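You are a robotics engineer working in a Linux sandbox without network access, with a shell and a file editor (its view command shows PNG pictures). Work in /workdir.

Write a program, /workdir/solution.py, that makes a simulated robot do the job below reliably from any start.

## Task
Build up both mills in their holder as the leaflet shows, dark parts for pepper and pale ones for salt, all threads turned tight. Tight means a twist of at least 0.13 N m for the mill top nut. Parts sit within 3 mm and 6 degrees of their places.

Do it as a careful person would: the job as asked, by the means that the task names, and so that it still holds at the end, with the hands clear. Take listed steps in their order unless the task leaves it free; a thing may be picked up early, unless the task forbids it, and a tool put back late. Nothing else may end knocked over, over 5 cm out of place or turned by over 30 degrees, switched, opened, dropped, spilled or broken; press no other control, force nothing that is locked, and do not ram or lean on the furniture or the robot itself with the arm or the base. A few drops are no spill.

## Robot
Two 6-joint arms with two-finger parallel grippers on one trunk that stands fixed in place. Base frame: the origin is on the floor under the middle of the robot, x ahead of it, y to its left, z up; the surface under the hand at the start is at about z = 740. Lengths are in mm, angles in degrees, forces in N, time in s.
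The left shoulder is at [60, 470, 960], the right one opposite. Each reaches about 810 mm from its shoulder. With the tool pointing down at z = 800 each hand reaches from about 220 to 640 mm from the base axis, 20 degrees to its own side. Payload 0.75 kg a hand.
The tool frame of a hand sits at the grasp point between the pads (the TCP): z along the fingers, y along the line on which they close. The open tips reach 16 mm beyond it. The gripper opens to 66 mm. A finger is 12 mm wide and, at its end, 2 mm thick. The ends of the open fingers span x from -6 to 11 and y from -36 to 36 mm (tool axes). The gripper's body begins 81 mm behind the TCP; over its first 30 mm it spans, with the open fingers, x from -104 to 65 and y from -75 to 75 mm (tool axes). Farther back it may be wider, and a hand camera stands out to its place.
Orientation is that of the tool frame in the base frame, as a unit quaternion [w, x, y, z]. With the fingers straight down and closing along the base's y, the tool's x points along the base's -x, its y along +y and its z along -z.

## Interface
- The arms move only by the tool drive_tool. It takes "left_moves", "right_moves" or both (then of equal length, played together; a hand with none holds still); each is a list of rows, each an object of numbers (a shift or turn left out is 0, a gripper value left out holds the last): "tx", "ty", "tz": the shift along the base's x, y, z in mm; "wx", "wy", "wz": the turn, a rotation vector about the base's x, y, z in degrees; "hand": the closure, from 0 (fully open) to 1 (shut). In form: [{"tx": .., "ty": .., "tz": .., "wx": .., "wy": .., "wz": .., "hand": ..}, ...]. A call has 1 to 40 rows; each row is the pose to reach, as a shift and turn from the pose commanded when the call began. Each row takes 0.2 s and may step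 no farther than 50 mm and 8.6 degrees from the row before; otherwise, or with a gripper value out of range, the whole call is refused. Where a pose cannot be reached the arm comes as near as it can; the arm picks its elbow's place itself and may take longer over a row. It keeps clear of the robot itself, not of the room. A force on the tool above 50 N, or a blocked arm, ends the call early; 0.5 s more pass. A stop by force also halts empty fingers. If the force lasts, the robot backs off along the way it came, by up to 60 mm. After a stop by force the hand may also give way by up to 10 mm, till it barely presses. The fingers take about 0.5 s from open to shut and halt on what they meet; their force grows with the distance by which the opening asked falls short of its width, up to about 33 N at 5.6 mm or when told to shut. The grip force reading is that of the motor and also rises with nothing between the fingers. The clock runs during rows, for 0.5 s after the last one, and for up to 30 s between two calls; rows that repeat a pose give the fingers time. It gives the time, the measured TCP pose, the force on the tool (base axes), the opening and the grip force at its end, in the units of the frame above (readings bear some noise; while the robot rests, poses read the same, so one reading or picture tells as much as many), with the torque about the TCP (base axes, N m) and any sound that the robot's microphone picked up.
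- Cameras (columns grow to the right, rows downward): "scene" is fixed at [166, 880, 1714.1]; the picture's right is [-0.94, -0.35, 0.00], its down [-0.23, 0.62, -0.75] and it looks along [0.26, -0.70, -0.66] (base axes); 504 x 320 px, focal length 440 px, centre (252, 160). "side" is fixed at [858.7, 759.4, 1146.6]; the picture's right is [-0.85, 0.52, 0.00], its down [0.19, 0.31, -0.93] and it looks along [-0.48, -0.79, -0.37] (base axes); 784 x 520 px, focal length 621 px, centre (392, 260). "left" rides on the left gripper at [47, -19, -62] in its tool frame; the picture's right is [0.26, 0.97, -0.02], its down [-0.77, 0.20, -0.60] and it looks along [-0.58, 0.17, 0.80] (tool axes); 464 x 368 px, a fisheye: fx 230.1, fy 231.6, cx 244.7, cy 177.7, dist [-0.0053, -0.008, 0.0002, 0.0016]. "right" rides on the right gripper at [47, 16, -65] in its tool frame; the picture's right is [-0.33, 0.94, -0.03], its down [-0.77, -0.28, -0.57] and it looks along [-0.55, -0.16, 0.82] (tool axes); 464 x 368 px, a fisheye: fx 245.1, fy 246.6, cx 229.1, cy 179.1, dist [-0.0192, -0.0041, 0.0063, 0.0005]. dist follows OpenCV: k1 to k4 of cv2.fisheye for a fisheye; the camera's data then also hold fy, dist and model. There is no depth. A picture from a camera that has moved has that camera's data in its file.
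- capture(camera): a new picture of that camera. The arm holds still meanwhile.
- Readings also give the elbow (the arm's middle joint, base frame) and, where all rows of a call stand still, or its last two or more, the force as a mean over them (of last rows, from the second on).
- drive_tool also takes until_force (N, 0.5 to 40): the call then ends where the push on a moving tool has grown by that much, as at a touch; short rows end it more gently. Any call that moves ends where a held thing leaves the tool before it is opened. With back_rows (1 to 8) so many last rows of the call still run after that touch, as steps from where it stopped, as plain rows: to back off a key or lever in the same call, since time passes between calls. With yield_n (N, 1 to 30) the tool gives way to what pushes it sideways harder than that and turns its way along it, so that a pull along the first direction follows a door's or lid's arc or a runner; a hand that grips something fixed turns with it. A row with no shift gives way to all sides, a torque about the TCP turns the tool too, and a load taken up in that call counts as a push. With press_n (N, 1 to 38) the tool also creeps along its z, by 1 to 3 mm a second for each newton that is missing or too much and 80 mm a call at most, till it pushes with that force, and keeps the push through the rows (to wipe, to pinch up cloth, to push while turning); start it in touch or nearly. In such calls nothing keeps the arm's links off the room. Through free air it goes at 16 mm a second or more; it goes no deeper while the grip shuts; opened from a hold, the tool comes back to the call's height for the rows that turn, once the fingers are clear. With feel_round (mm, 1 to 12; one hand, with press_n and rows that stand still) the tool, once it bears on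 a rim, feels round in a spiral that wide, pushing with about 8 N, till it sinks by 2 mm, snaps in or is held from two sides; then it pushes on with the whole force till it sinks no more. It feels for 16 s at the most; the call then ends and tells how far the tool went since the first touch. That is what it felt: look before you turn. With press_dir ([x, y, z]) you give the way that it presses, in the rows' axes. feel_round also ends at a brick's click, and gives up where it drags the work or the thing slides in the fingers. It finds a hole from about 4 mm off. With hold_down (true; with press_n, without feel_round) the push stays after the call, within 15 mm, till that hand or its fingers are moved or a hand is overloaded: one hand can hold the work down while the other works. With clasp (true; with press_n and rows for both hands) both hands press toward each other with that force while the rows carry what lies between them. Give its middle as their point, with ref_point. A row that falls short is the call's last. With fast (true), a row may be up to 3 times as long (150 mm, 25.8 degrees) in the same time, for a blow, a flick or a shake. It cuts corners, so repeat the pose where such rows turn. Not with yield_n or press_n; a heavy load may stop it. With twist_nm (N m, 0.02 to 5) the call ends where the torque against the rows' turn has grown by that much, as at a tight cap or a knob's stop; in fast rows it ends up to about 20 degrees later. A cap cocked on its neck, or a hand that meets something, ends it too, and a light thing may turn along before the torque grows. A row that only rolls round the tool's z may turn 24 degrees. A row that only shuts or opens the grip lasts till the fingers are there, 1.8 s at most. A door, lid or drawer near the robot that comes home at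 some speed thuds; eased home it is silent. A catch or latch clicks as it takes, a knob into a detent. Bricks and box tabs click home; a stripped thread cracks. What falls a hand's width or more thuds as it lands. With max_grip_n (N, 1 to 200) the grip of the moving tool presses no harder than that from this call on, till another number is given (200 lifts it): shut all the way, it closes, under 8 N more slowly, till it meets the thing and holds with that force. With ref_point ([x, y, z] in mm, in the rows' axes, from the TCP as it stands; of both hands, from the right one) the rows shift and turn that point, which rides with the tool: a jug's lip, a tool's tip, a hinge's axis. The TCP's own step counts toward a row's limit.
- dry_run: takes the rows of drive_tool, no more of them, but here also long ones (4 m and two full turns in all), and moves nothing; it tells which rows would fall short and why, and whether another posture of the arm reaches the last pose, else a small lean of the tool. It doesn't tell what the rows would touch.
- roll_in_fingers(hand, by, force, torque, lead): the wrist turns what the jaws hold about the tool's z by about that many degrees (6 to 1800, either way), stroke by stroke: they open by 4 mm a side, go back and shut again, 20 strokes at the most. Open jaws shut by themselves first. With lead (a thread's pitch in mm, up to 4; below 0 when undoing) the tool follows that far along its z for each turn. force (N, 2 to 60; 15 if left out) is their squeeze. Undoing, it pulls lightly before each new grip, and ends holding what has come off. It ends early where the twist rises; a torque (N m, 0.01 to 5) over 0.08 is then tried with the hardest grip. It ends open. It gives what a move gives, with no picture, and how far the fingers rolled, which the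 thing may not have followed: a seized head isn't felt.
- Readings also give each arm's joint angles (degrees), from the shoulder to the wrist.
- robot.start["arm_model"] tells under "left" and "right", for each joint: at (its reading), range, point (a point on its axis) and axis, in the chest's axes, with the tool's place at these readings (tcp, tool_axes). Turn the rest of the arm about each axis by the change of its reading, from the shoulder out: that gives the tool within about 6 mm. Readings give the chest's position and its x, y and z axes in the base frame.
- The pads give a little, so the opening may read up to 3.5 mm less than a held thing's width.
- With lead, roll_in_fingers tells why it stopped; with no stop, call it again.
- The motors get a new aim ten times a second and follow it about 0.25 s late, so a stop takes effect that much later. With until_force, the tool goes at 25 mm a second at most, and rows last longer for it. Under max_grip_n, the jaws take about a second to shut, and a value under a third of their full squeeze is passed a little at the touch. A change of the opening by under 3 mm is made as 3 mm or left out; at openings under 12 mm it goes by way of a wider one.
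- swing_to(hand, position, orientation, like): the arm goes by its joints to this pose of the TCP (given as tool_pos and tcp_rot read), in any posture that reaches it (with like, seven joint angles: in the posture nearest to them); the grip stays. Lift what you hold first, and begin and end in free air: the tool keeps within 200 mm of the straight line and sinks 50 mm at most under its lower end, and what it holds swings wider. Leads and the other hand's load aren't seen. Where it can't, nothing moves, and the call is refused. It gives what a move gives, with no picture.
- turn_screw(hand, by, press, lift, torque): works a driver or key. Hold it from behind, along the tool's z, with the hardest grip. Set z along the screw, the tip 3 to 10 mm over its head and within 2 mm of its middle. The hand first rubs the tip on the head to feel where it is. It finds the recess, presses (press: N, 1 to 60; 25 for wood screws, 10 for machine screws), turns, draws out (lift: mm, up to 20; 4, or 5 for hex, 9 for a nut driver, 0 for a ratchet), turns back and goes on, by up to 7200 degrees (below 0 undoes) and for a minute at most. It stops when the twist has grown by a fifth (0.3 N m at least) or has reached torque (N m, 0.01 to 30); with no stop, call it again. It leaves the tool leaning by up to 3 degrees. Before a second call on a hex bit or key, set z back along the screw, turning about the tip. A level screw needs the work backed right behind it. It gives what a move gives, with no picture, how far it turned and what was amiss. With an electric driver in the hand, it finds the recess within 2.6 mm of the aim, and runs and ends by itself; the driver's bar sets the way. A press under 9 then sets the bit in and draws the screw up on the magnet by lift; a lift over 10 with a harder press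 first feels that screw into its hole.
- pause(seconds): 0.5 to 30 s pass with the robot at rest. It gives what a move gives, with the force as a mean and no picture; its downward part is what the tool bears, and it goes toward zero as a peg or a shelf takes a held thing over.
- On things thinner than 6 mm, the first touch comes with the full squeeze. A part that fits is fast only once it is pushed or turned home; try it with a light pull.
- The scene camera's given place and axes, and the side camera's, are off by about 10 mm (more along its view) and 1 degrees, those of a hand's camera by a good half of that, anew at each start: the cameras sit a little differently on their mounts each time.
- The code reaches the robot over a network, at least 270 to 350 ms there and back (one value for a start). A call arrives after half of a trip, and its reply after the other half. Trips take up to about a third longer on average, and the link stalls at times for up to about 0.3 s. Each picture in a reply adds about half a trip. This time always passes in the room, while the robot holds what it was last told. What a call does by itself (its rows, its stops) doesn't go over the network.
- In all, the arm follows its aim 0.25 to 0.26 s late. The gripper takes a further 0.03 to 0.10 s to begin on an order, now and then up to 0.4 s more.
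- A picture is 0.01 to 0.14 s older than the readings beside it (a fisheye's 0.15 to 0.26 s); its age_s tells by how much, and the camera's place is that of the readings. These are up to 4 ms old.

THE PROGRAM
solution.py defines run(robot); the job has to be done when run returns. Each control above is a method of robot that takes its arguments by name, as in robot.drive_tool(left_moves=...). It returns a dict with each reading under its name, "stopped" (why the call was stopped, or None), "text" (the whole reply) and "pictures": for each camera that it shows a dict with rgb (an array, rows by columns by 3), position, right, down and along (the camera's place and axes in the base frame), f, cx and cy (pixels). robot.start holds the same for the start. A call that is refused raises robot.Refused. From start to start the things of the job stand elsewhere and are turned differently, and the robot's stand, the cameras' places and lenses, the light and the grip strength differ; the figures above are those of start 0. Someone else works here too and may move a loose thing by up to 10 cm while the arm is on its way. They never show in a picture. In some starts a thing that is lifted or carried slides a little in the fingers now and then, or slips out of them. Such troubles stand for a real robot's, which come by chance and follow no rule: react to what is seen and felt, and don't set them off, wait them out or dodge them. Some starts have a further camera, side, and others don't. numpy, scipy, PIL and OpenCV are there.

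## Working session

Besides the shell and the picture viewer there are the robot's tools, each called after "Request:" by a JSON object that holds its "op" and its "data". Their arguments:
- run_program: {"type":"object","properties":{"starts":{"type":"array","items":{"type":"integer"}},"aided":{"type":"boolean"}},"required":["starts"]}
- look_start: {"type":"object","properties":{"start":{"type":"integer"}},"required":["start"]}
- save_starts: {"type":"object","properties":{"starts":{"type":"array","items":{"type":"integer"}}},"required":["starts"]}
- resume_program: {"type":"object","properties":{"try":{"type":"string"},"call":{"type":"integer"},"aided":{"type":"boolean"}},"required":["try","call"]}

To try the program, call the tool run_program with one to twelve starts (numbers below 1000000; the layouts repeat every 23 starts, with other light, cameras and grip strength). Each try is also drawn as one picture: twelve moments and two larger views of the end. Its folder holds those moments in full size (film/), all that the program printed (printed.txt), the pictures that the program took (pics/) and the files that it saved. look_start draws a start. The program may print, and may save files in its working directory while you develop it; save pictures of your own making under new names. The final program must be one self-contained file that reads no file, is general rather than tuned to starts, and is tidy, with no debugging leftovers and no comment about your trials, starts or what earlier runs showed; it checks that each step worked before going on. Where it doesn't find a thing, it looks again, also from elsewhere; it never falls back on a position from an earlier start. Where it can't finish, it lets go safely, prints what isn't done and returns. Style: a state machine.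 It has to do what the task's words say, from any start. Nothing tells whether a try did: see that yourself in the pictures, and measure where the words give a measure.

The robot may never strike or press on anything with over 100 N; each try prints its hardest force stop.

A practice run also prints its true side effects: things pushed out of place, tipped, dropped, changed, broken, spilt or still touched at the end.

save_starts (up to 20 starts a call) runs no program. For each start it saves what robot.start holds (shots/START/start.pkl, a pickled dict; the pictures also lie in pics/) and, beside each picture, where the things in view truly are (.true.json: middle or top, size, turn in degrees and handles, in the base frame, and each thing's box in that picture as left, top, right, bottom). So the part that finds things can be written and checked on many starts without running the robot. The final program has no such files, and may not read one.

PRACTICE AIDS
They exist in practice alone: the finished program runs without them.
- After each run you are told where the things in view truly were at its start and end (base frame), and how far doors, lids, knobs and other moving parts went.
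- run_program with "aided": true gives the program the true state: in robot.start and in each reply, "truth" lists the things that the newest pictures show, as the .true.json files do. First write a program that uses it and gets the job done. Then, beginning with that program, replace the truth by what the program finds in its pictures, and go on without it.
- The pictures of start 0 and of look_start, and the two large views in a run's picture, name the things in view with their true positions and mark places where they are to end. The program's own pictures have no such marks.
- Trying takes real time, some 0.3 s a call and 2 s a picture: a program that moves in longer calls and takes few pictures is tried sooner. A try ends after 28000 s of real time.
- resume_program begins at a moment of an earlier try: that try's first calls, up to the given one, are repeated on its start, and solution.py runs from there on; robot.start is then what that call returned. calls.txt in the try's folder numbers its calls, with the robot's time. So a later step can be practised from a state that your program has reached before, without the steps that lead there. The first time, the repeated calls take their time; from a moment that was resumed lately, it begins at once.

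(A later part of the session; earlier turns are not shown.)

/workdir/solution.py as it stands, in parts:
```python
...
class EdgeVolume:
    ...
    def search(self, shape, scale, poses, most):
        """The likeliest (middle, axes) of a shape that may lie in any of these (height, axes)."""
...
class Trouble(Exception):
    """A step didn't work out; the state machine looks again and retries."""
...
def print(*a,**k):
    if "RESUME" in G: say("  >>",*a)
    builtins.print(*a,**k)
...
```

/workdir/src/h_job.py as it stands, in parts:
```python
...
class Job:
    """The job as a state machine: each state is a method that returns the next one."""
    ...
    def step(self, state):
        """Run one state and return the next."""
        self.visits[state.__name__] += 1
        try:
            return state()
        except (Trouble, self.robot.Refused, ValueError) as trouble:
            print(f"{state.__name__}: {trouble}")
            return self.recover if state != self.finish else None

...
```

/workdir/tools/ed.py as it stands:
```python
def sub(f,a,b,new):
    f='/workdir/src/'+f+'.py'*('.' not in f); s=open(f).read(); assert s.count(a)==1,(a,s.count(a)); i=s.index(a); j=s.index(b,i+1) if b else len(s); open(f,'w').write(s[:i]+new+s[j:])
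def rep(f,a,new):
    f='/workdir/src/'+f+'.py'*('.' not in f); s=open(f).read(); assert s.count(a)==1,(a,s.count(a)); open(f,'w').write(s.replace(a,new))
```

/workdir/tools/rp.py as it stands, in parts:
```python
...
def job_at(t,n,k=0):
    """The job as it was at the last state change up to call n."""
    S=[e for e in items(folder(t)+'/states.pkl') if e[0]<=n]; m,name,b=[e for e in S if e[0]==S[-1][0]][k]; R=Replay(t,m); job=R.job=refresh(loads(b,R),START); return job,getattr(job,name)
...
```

View /workdir/view/a.png

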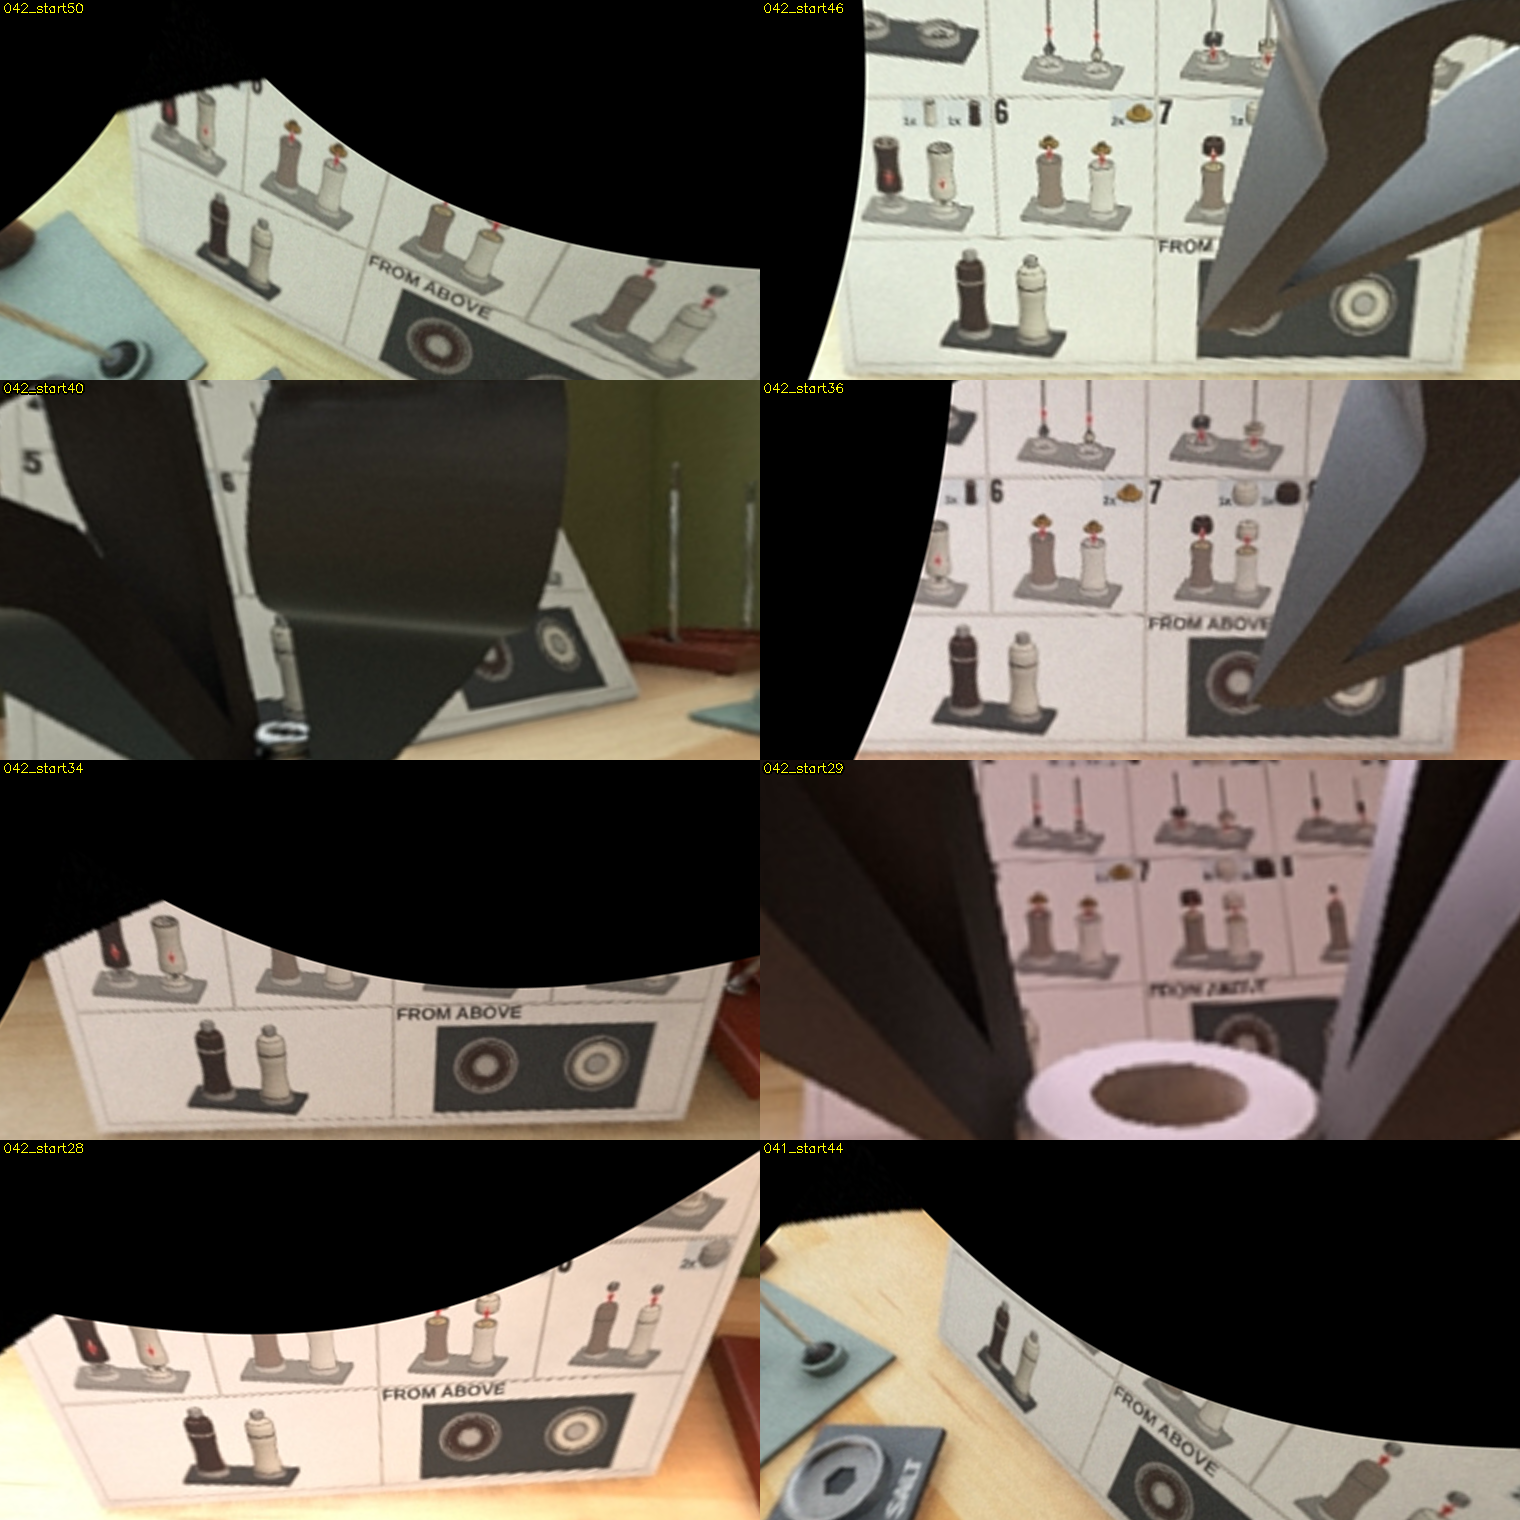

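```bash
cd /workdir/tools; python3 - <<'E'
from ed import *
rep('h_job.py','except (Trouble, self.robot.Refused, ValueError) as trouble:','except (Trouble, self.robot.Refused, ValueError, cv2.error) as trouble:')
E
./build.sh; cp -r ../src /tmp/src_v8; cd ..; wc solution.py; python3 - <<'E'
import ast,re,collections
s=open('/workdir/solution.py').read(); t=ast.parse(s)
uses=collections.Counter(n.id if isinstance(n,ast.Name) else n.attr for n in ast.walk(t) if isinstance(n,(ast.Name,ast.Attribute)) and isinstance(n.ctx,ast.Load))
print('unused defs',[n.name for n in ast.walk(t) if isinstance(n,(ast.FunctionDef,ast.ClassDef)) and not uses[n.name] and n.name[0]!='_'])
print('unused stores',{n.id if isinstance(n,ast.Name) else n.attr for n in ast.walk(t) if isinstance(n,(ast.Name,ast.Attribute)) and isinstance(n.ctx,ast.Store) and not uses[n.id if isinstance(n,ast.Name) else n.attr]})
for f in ast.walk(t):
    if isinstance(f,ast.FunctionDef):
        loads={n.id for n in ast.walk(f) if isinstance(n,ast.Name) and isinstance(n.ctx,ast.Load)}
        un=({a.arg for a in f.args.args}|{n.id for n in ast.walk(f) if isinstance(n,ast.Name) and isinstance(n.ctx,ast.Store)})-loads-{'_','self'}
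        if un: print(f.name,un)
print([l for l in s.split('\n') if re.search(r'open\(|truth|pickle|trial|debug|TODO|\bstart \d',l)])
E
tools/py <<'E'
job,state=job_at('042_start34',66); job.robot.upto=0
def fake(th,views,*a,**k): th.margin=.5; return th
lib.fit=fake; lib.likeness=lambda *a:.8; o=[]
def aim(s): raise Trouble('test')
def put_aside(s): raise Trouble('test')
Job.aim=aim; Job.put_aside=put_aside
while state and len(o)<70: o.append(state.__name__); state=job.step(state)
print(*o, job.gripped, job.release)
E
```

```text
  1939  12989 102405 solution.py
unused defs ['run']
unused stores {'_'}
[]
aim: test
put_aside: test
put_aside: test
put_aside: test
put_aside: test
put_aside: test
put_aside: test
put_aside: test
put_aside: test
put_aside: test
put_aside: test
pepper mill: not done, still to be fitted: shaft, ring, spring, body, guide, head, nut
salt mill: not done, still to be fitted: shaft, ring, spring, body, guide, head, nut
not done: the holder is 245 mm from its old place
choose tow choose pick lift aim recover lift put_aside recover lift put_aside recover lift put_aside recover lift put_aside recover lift put_aside recover lift put_aside recover lift put_aside recover lift put_aside recover lift put_aside recover lift put_aside recover finish None None
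```

```bash
cd /workdir; cat src/*.py | cmp - solution.py && echo clean build; md5sum solution.py
```

```text
clean build
f47f9ea7ed84853cc430e60423ad9b7c  solution.py
```

Request:
{"op": "run_program", "data": {"starts": [100,101,102,103,104,105,106,107], "aided": false}}

```text
start 100: the program ran to its end; ended at 2755 s after 1632 calls; force stops 0; side effects: none; picture: runs/043_start100/film.png
truly, at the start (base frame, mm): mill holder middle [552.0, -46.0, 759.0], turned 120.0 degrees; pepper grinder shaft middle [634.0, 120.0, 829.0], turned -11.0 degrees; pepper grinder ring middle [449.0, 371.0, 753.0], turned -144.0 degrees; mill spring middle [631.0, 210.0, 766.0], turned -50.0 degrees; pepper mill body middle [583.0, 247.0, 803.0], turned -10.0 degrees; shaft guide middle [491.0, 146.0, 761.0], turned 36.0 degrees; pepper mill head middle [425.0, 129.0, 767.0], turned 74.0 degrees; salt grinder shaft middle [593.0, -248.0, 829.0], turned -81.0 degrees; salt grinder ring middle [384.0, -390.0, 758.0], turned 159.0 degrees; mill spring middle [513.0, -242.0, 766.0], turned -83.0 degrees; salt mill body middle [683.0, -284.0, 770.0], turned -106.0 degrees; shaft guide middle [382.0, -319.0, 759.0], turned 50.0 degrees; salt mill head middle [493.0, -303.0, 770.0], turned -58.0 degrees; mill top nut middle [535.0, 348.0, 754.0], turned 27.0 degrees; mill top nut middle [539.0, -461.0, 754.0], turned 57.0 degrees; parts board middle [506.0, -301.0, 755.0], turned -101.0 degrees
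truly, at the end (base frame, mm): mill holder middle [532.0, -31.0, 759.0], turned 122.0 degrees; pepper grinder shaft middle [557.0, -78.0, 836.0], turned -122.0 degrees; pepper grinder ring middle [556.0, -77.0, 774.0], turned 112.0 degrees; mill spring middle [500.0, 12.0, 794.0], turned -122.0 degrees; pepper mill body middle [557.0, -77.0, 817.0], turned -154.0 degrees; shaft guide middle [500.0, 12.0, 870.0], turned 34.0 degrees; pepper mill head middle [557.0, -77.0, 885.0], turned 135.0 degrees; salt grinder shaft middle [499.0, 12.0, 836.0], turned 119.0 degrees; salt grinder ring middle [500.0, 12.0, 774.0], turned -27.0 degrees; mill spring middle [556.0, -78.0, 794.0], turned -13.0 degrees; salt mill body middle [500.0, 12.0, 817.0], turned 94.0 degrees; shaft guide middle [557.0, -78.0, 870.0], turned 71.0 degrees; salt mill head middle [500.0, 13.0, 885.0], turned -37.0 degrees; mill top nut middle [499.0, 12.0, 912.0], turned 109.0 degrees; mill top nut middle [557.0, -78.0, 912.0], turned 135.0 degrees; parts board middle [507.0, -301.0, 755.0], turned -100.0 degrees
pick: the body isn't in the fingers
salt nut: tight, the wrist read 0.55 N m
pick: the nut isn't in the fingers
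pepper nut: tight, the wrist read 0.56 N m
put_back: no clear way for the hand
pepper mill: built up and tight
salt mill: built up and tight

start 101: the program ran to its end; ended at 1498 s after 805 calls; force stops 0; side effects: none; picture: runs/043_start101/film.png
truly, at the start (base frame, mm): mill holder middle [534.0, -18.0, 764.0], turned 158.0 degrees; pepper grinder shaft middle [595.0, 180.0, 833.0], turned -36.0 degrees; pepper grinder ring middle [483.0, 381.0, 757.0], turned -1.0 degrees; mill spring middle [421.0, 185.0, 771.0], turned -104.0 degrees; pepper mill body middle [372.0, 363.0, 800.0], turned 110.0 degrees; shaft guide middle [453.0, 307.0, 765.0], turned 51.0 degrees; pepper mill head middle [471.0, 222.0, 774.0], turned 124.0 degrees; salt grinder shaft middle [622.0, -232.0, 833.0], turned 57.0 degrees; salt grinder ring middle [668.0, -380.0, 757.0], turned -178.0 degrees; mill spring middle [625.0, -303.0, 771.0], turned 38.0 degrees; salt mill body middle [557.0, -384.0, 807.0], turned -122.0 degrees; shaft guide middle [459.0, -222.0, 765.0], turned 126.0 degrees; salt mill head middle [531.0, -300.0, 774.0], turned -175.0 degrees; mill top nut middle [427.0, 110.0, 766.0], turned -18.0 degrees; mill top nut middle [414.0, -250.0, 759.0], turned 74.0 degrees; parts board middle [507.0, 228.0, 760.0], turned -77.0 degrees
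truly, at the end (base frame, mm): mill holder middle [323.0, -6.0, 764.0], turned 157.0 degrees; pepper grinder shaft middle [369.0, -31.0, 839.0], turned -25.0 degrees; pepper grinder ring middle [369.0, -31.0, 778.0], turned 141.0 degrees; mill spring middle [421.0, 185.0, 771.0], turned -104.0 degrees; pepper mill body middle [372.0, 363.0, 800.0], turned 110.0 degrees; shaft guide middle [453.0, 307.0, 765.0], turned 51.0 degrees; pepper mill head middle [471.0, 222.0, 774.0], turned 124.0 degrees; salt grinder shaft middle [274.0, 9.0, 839.0], turned 97.0 degrees; salt grinder ring middle [273.0, 9.0, 778.0], turned -159.0 degrees; mill spring middle [627.0, -303.0, 771.0], turned 39.0 degrees; salt mill body middle [559.0, -384.0, 807.0], turned -122.0 degrees; shaft guide middle [460.0, -224.0, 765.0], turned 127.0 degrees; salt mill head middle [533.0, -300.0, 774.0], turned -174.0 degrees; mill top nut middle [427.0, 110.0, 766.0], turned -18.0 degrees; mill top nut middle [414.0, -250.0, 759.0], turned 74.0 degrees; parts board middle [507.0, 228.0, 760.0], turned -77.0 degrees
check: the ring isn't on its mill
check: the ring isn't on its mill
choose: a ring isn't to be seen
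choose: a ring isn't to be seen
choose: a ring isn't to be seen
choose: a ring isn't to be seen
choose: a ring isn't to be seen
choose: a ring isn't to be seen
choose: a ring isn't to be seen
pepper mill: not done, still to be fitted: spring, body, guide, head, nut
salt mill: not done, still to be fitted: ring, spring, body, guide, head, nut
not done: the holder is 210 mm from its old place

start 102: the program ran to its end; ended at 1872 s after 1108 calls; force stops 0; side effects: none; picture: runs/043_start102/film.png
truly, at the start (base frame, mm): mill holder middle [557.0, -28.0, 755.0], turned -61.0 degrees; pepper grinder shaft middle [575.0, 144.0, 822.0], turned -56.0 degrees; pepper grinder ring middle [484.0, 376.0, 748.0], turned -7.0 degrees; mill spring middle [565.0, 174.0, 761.0], turned -95.0 degrees; pepper mill body middle [458.0, 238.0, 797.0], turned 156.0 degrees; shaft guide middle [535.0, 309.0, 756.0], turned -167.0 degrees; pepper mill head middle [414.0, 189.0, 765.0], turned 13.0 degrees; salt grinder shaft middle [633.0, -209.0, 822.0], turned 72.0 degrees; salt grinder ring middle [468.0, -185.0, 748.0], turned 12.0 degrees; mill spring middle [618.0, -300.0, 761.0], turned 136.0 degrees; salt mill body middle [657.0, -411.0, 793.0], turned -157.0 degrees; shaft guide middle [460.0, -263.0, 756.0], turned 107.0 degrees; salt mill head middle [531.0, -388.0, 765.0], turned 29.0 degrees; mill top nut middle [532.0, 116.0, 757.0], turned 113.0 degrees; mill top nut middle [556.0, -319.0, 757.0], turned 30.0 degrees; parts board middle [511.0, 217.0, 751.0], turned -97.0 degrees
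truly, at the end (base frame, mm): mill holder middle [546.0, -27.0, 755.0], turned -59.0 degrees; pepper grinder shaft middle [524.0, 19.0, 828.0], turned 177.0 degrees; pepper grinder ring middle [524.0, 19.0, 769.0], turned -82.0 degrees; mill spring middle [525.0, 19.0, 788.0], turned -144.0 degrees; pepper mill body middle [524.0, 19.0, 810.0], turned 156.0 degrees; shaft guide middle [524.0, 19.0, 861.0], turned 164.0 degrees; pepper mill head middle [524.0, 19.0, 875.0], turned -17.0 degrees; salt grinder shaft middle [577.0, -68.0, 828.0], turned 116.0 degrees; salt grinder ring middle [577.0, -68.0, 769.0], turned 7.0 degrees; mill spring middle [576.0, -68.0, 788.0], turned -166.0 degrees; salt mill body middle [576.0, -67.0, 810.0], turned -62.0 degrees; shaft guide middle [576.0, -68.0, 861.0], turned 102.0 degrees; salt mill head middle [576.0, -68.0, 875.0], turned 18.0 degrees; mill top nut middle [524.0, 19.0, 901.0], turned 33.0 degrees; mill top nut middle [577.0, -68.0, 901.0], turned 54.0 degrees; parts board middle [511.0, 217.0, 751.0], turned -97.0 degrees
pick: the guide isn't in the fingers
pick: the head isn't in the fingers
salt nut: tight, the wrist read 0.30 N m
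pepper nut: tight, the wrist read 0.34 N m
pepper mill: built up and tight
salt mill: built up and tight

start 103: the program ran to its end; ended at 1725 s after 1065 calls; force stops 0; side effects: none; picture: runs/043_start103/film.png
truly, at the start (base frame, mm): mill holder middle [532.0, -167.0, 752.0], turned -7.0 degrees; pepper grinder shaft middle [596.0, -362.0, 821.0], turned 177.0 degrees; pepper grinder ring middle [527.0, 243.0, 745.0], turned -103.0 degrees; mill spring middle [479.0, 250.0, 751.0], turned 166.0 degrees; pepper mill body middle [451.0, -489.0, 795.0], turned 111.0 degrees; shaft guide middle [497.0, 16.0, 753.0], turned -142.0 degrees; pepper mill head middle [583.0, 166.0, 762.0], turned 33.0 degrees; salt grinder shaft middle [635.0, -19.0, 821.0], turned -36.0 degrees; salt grinder ring middle [478.0, -286.0, 745.0], turned 150.0 degrees; mill spring middle [428.0, -450.0, 758.0], turned 37.0 degrees; salt mill body middle [683.0, 127.0, 795.0], turned 60.0 degrees; shaft guide middle [417.0, -387.0, 753.0], turned 79.0 degrees; salt mill head middle [525.0, -434.0, 762.0], turned 37.0 degrees; mill top nut middle [619.0, 89.0, 754.0], turned -91.0 degrees; mill top nut middle [552.0, -535.0, 754.0], turned -177.0 degrees; parts board middle [514.0, -421.0, 748.0], turned -96.0 degrees
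truly, at the end (base frame, mm): mill holder middle [528.0, -168.0, 752.0], turned -9.0 degrees; pepper grinder shaft middle [477.0, -154.0, 828.0], turned -13.0 degrees; pepper grinder ring middle [477.0, -153.0, 766.0], turned -159.0 degrees; mill spring middle [476.0, -155.0, 786.0], turned 132.0 degrees; pepper mill body middle [476.0, -154.0, 809.0], turned -125.0 degrees; shaft guide middle [581.0, -172.0, 862.0], turned -142.0 degrees; pepper mill head middle [477.0, -154.0, 877.0], turned -24.0 degrees; salt grinder shaft middle [581.0, -172.0, 828.0], turned 49.0 degrees; salt grinder ring middle [581.0, -171.0, 766.0], turned -160.0 degrees; mill spring middle [580.0, -172.0, 786.0], turned 167.0 degrees; salt mill body middle [581.0, -172.0, 809.0], turned 4.0 degrees; shaft guide middle [477.0, -154.0, 862.0], turned 83.0 degrees; salt mill head middle [581.0, -172.0, 877.0], turned 146.0 degrees; mill top nut middle [477.0, -154.0, 904.0], turned 113.0 degrees; mill top nut middle [581.0, -172.0, 904.0], turned 150.0 degrees; parts board middle [515.0, -420.0, 748.0], turned -97.0 degrees
pepper nut: tight, the wrist read 0.33 N m
salt nut: tight, the wrist read 0.30 N m
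put_back: no clear way for the hand
pepper mill: built up and tight
salt mill: built up and tight

start 104: the program ran to its end; ended at 1522 s after 955 calls; force stops 0; side effects: none; picture: runs/043_start104/film.png
truly, at the start (base frame, mm): mill holder middle [511.0, -68.0, 750.0], turned -93.0 degrees; pepper grinder shaft middle [574.0, 104.0, 820.0], turned -134.0 degrees; pepper grinder ring middle [607.0, 320.0, 744.0], turned 69.0 degrees; mill spring middle [402.0, 330.0, 749.0], turned 127.0 degrees; pepper mill body middle [497.0, 277.0, 794.0], turned 99.0 degrees; shaft guide middle [411.0, 120.0, 752.0], turned -116.0 degrees; pepper mill head middle [412.0, 261.0, 761.0], turned 140.0 degrees; salt grinder shaft middle [591.0, -308.0, 820.0], turned 92.0 degrees; salt grinder ring middle [535.0, -315.0, 751.0], turned 69.0 degrees; mill spring middle [479.0, -462.0, 757.0], turned 11.0 degrees; salt mill body middle [588.0, -469.0, 794.0], turned -35.0 degrees; shaft guide middle [434.0, -286.0, 752.0], turned 151.0 degrees; salt mill head middle [464.0, -409.0, 761.0], turned -45.0 degrees; mill top nut middle [450.0, 147.0, 752.0], turned -20.0 degrees; mill top nut middle [496.0, -264.0, 752.0], turned -144.0 degrees; parts board middle [504.0, -359.0, 746.0], turned -102.0 degrees
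truly, at the end (base frame, mm): mill holder middle [480.0, -71.0, 750.0], turned -92.0 degrees; pepper grinder shaft middle [487.0, -18.0, 827.0], turned 144.0 degrees; pepper grinder ring middle [486.0, -17.0, 765.0], turned 7.0 degrees; mill spring middle [487.0, -18.0, 785.0], turned 46.0 degrees; pepper mill body middle [487.0, -17.0, 808.0], turned 36.0 degrees; shaft guide middle [484.0, -123.0, 861.0], turned -116.0 degrees; pepper mill head middle [487.0, -18.0, 875.0], turned 121.0 degrees; salt grinder shaft middle [484.0, -123.0, 827.0], turned -95.0 degrees; salt grinder ring middle [484.0, -123.0, 765.0], turned -112.0 degrees; salt mill body middle [484.0, -123.0, 808.0], turned 70.0 degrees; shaft guide middle [487.0, -18.0, 861.0], turned 155.0 degrees; salt mill head middle [484.0, -123.0, 875.0], turned -16.0 degrees; mill top nut middle [487.0, -18.0, 902.0], turned 76.0 degrees; mill top nut middle [484.0, -123.0, 902.0], turned -124.0 degrees; parts board middle [504.0, -359.0, 746.0], turned -102.0 degrees; parts board middle [508.0, 181.0, 746.0], turned -98.0 degrees
salt nut: tight, the wrist read 0.38 N m
regrip: the nut isn't where it was
pepper nut: tight, the wrist read 0.40 N m
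pepper mill: built up and tight
salt mill: built up and tight

start 105: the program ran to its end; ended at 2550 s after 1439 calls; force stops 0; side effects: none; picture: runs/043_start105/film.png
truly, at the start (base frame, mm): mill holder middle [518.0, -84.0, 756.0], turned -172.0 degrees; pepper grinder shaft middle [595.0, 124.0, 826.0], turned -160.0 degrees; pepper grinder ring middle [487.0, 332.0, 749.0], turned -172.0 degrees; mill spring middle [541.0, 143.0, 763.0], turned -32.0 degrees; pepper mill body middle [570.0, 262.0, 800.0], turned -156.0 degrees; shaft guide middle [482.0, 110.0, 757.0], turned 113.0 degrees; pepper mill head middle [407.0, 316.0, 759.0], turned 175.0 degrees; salt grinder shaft middle [684.0, -281.0, 826.0], turned 72.0 degrees; salt grinder ring middle [653.0, -207.0, 749.0], turned 170.0 degrees; mill spring middle [596.0, -294.0, 763.0], turned 59.0 degrees; salt mill body middle [758.0, -405.0, 783.0], turned 89.0 degrees; shaft guide middle [573.0, -231.0, 757.0], turned -116.0 degrees; salt mill head middle [564.0, -336.0, 766.0], turned 113.0 degrees; mill top nut middle [493.0, 235.0, 758.0], turned -43.0 degrees; mill top nut middle [469.0, -269.0, 750.0], turned -168.0 degrees; parts board middle [507.0, 178.0, 752.0], turned -80.0 degrees
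truly, at the end (base frame, mm): mill holder middle [284.0, 10.0, 756.0], turned 156.0 degrees; pepper grinder shaft middle [331.0, -16.0, 833.0], turned 92.0 degrees; pepper grinder ring middle [332.0, -16.0, 770.0], turned 165.0 degrees; mill spring middle [331.0, -15.0, 791.0], turned -152.0 degrees; pepper mill body middle [332.0, -17.0, 814.0], turned 119.0 degrees; shaft guide middle [332.0, -16.0, 868.0], turned 70.0 degrees; pepper mill head middle [332.0, -16.0, 883.0], turned 149.0 degrees; salt grinder shaft middle [225.0, 9.0, 834.0], turned -147.0 degrees; salt grinder ring middle [232.0, 26.0, 772.0], turned -86.0 degrees; mill spring middle [230.0, 19.0, 793.0], turned 101.0 degrees; salt mill body middle [227.0, 15.0, 819.0], turned -174.0 degrees; shaft guide middle [221.0, 1.0, 870.0], turned -88.0 degrees; salt mill head middle [219.0, -2.0, 885.0], turned 177.0 degrees; mill top nut middle [216.0, -9.0, 911.0], turned 41.0 degrees; mill top nut middle [331.0, -16.0, 910.0], turned -30.0 degrees; parts board middle [507.0, 178.0, 752.0], turned -80.0 degrees
pepper nut: tight, the wrist read 0.27 N m
regrip: the nut isn't where it was
check: the nut isn't on its mill
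check: the nut isn't on its mill
choose: a nut isn't to be seen
choose: a nut isn't to be seen
the salt mill has come apart
choose: a shaft isn't to be seen
pick: the shaft isn't where it was
choose: a shaft isn't to be seen
choose: a shaft isn't to be seen
pepper mill: built up and tight
salt mill: not done, still to be fitted: shaft, ring, spring, body, guide, head, nut
not done: the holder is 251 mm from its old place

start 106: the program ran to its end; ended at 2906 s after 1693 calls; force stops 1, the hardest at 50 N; side effects: none; picture: runs/043_start106/film.png
truly, at the start (base frame, mm): mill holder middle [519.0, -34.0, 759.0], turned -178.0 degrees; pepper grinder shaft middle [624.0, 131.0, 828.0], turned 37.0 degrees; pepper grinder ring middle [641.0, -326.0, 760.0], turned -108.0 degrees; mill spring middle [533.0, 181.0, 765.0], turned 99.0 degrees; pepper mill body middle [623.0, 263.0, 802.0], turned -100.0 degrees; shaft guide middle [579.0, 186.0, 760.0], turned 64.0 degrees; pepper mill head middle [430.0, 274.0, 769.0], turned -107.0 degrees; salt grinder shaft middle [628.0, -239.0, 828.0], turned 60.0 degrees; salt grinder ring middle [499.0, -326.0, 760.0], turned 17.0 degrees; mill spring middle [580.0, -258.0, 765.0], turned 150.0 degrees; salt mill body middle [687.0, -297.0, 802.0], turned -86.0 degrees; shaft guide middle [491.0, 145.0, 760.0], turned 135.0 degrees; salt mill head middle [514.0, -216.0, 769.0], turned 27.0 degrees; mill top nut middle [449.0, 221.0, 761.0], turned 55.0 degrees; mill top nut middle [520.0, -432.0, 753.0], turned -24.0 degrees; parts board middle [582.0, -292.0, 755.0], turned -82.0 degrees
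truly, at the end (base frame, mm): mill holder middle [527.0, -81.0, 759.0], turned -162.0 degrees; pepper grinder shaft middle [579.0, -69.0, 834.0], turned -43.0 degrees; pepper grinder ring middle [578.0, -69.0, 773.0], turned -36.0 degrees; mill spring middle [578.0, -69.0, 793.0], turned 74.0 degrees; pepper mill body middle [578.0, -69.0, 815.0], turned 53.0 degrees; shaft guide middle [478.0, -102.0, 868.0], turned 7.0 degrees; pepper mill head middle [578.0, -69.0, 883.0], turned -101.0 degrees; salt grinder shaft middle [479.0, -102.0, 834.0], turned -165.0 degrees; salt grinder ring middle [478.0, -102.0, 773.0], turned 101.0 degrees; mill spring middle [478.0, -102.0, 793.0], turned -135.0 degrees; salt mill body middle [478.0, -102.0, 815.0], turned -8.0 degrees; shaft guide middle [578.0, -69.0, 868.0], turned 65.0 degrees; salt mill head middle [478.0, -102.0, 883.0], turned 29.0 degrees; mill top nut middle [578.0, -69.0, 909.0], turned -166.0 degrees; mill top nut middle [479.0, -102.0, 909.0], turned -98.0 degrees; parts board middle [582.0, -292.0, 755.0], turned -82.0 degrees
tow: the holder isn't where it should be
the holder slides hard: stopped in row 4 (right hand): the force on the tool passed its limit at 50 N (the readings are from after the stop); the commanded pose is now the measured one
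pick: the guide isn't in the fingers
salt nut: tight, the wrist read 0.40 N m
pepper nut: tight, the wrist read 0.34 N m
pepper mill: built up and tight
salt mill: built up and tight

start 107: the program ran to its end; ended at 1710 s after 1027 calls; force stops 0; side effects: none; picture: runs/043_start107/film.png
truly, at the start (base frame, mm): mill holder middle [473.0, -29.0, 746.0], turned -17.0 degrees; pepper grinder shaft middle [576.0, -189.0, 816.0], turned 129.0 degrees; pepper grinder ring middle [479.0, 405.0, 739.0], turned 155.0 degrees; mill spring middle [483.0, 166.0, 753.0], turned -136.0 degrees; pepper mill body middle [497.0, 234.0, 790.0], turned 180.0 degrees; shaft guide middle [415.0, 271.0, 748.0], turned 85.0 degrees; pepper mill head middle [410.0, 340.0, 757.0], turned -145.0 degrees; salt grinder shaft middle [590.0, 188.0, 816.0], turned -41.0 degrees; salt grinder ring middle [484.0, -284.0, 747.0], turned 97.0 degrees; mill spring middle [653.0, -139.0, 745.0], turned 124.0 degrees; salt mill body middle [354.0, -377.0, 756.0], turned 22.0 degrees; shaft guide middle [436.0, -268.0, 748.0], turned -154.0 degrees; salt mill head middle [521.0, -341.0, 757.0], turned 81.0 degrees; mill top nut middle [589.0, 226.0, 748.0], turned 133.0 degrees; mill top nut middle [503.0, -234.0, 748.0], turned -34.0 degrees; parts board middle [518.0, -271.0, 742.0], turned -77.0 degrees
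truly, at the end (base frame, mm): mill holder middle [469.0, -32.0, 746.0], turned -17.0 degrees; pepper grinder shaft middle [419.0, -12.0, 822.0], turned 158.0 degrees; pepper grinder ring middle [419.0, -11.0, 761.0], turned 90.0 degrees; mill spring middle [521.0, -43.0, 781.0], turned 126.0 degrees; pepper mill body middle [419.0, -12.0, 804.0], turned 72.0 degrees; shaft guide middle [520.0, -44.0, 857.0], turned -106.0 degrees; pepper mill head middle [419.0, -11.0, 871.0], turned 128.0 degrees; salt grinder shaft middle [521.0, -43.0, 822.0], turned -81.0 degrees; salt grinder ring middle [521.0, -43.0, 761.0], turned 80.0 degrees; mill spring middle [420.0, -12.0, 781.0], turned 179.0 degrees; salt mill body middle [520.0, -44.0, 804.0], turned 134.0 degrees; shaft guide middle [419.0, -11.0, 857.0], turned -168.0 degrees; salt mill head middle [520.0, -44.0, 871.0], turned 35.0 degrees; mill top nut middle [419.0, -11.0, 898.0], turned -76.0 degrees; mill top nut middle [521.0, -43.0, 898.0], turned 72.0 degrees; parts board middle [518.0, -271.0, 742.0], turned -77.0 degrees
pick: the head isn't where it was
salt nut: tight, the wrist read 0.35 N m
pepper nut: tight, the wrist read 0.26 N m
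pepper mill: built up and tight
salt mill: built up and tight
```

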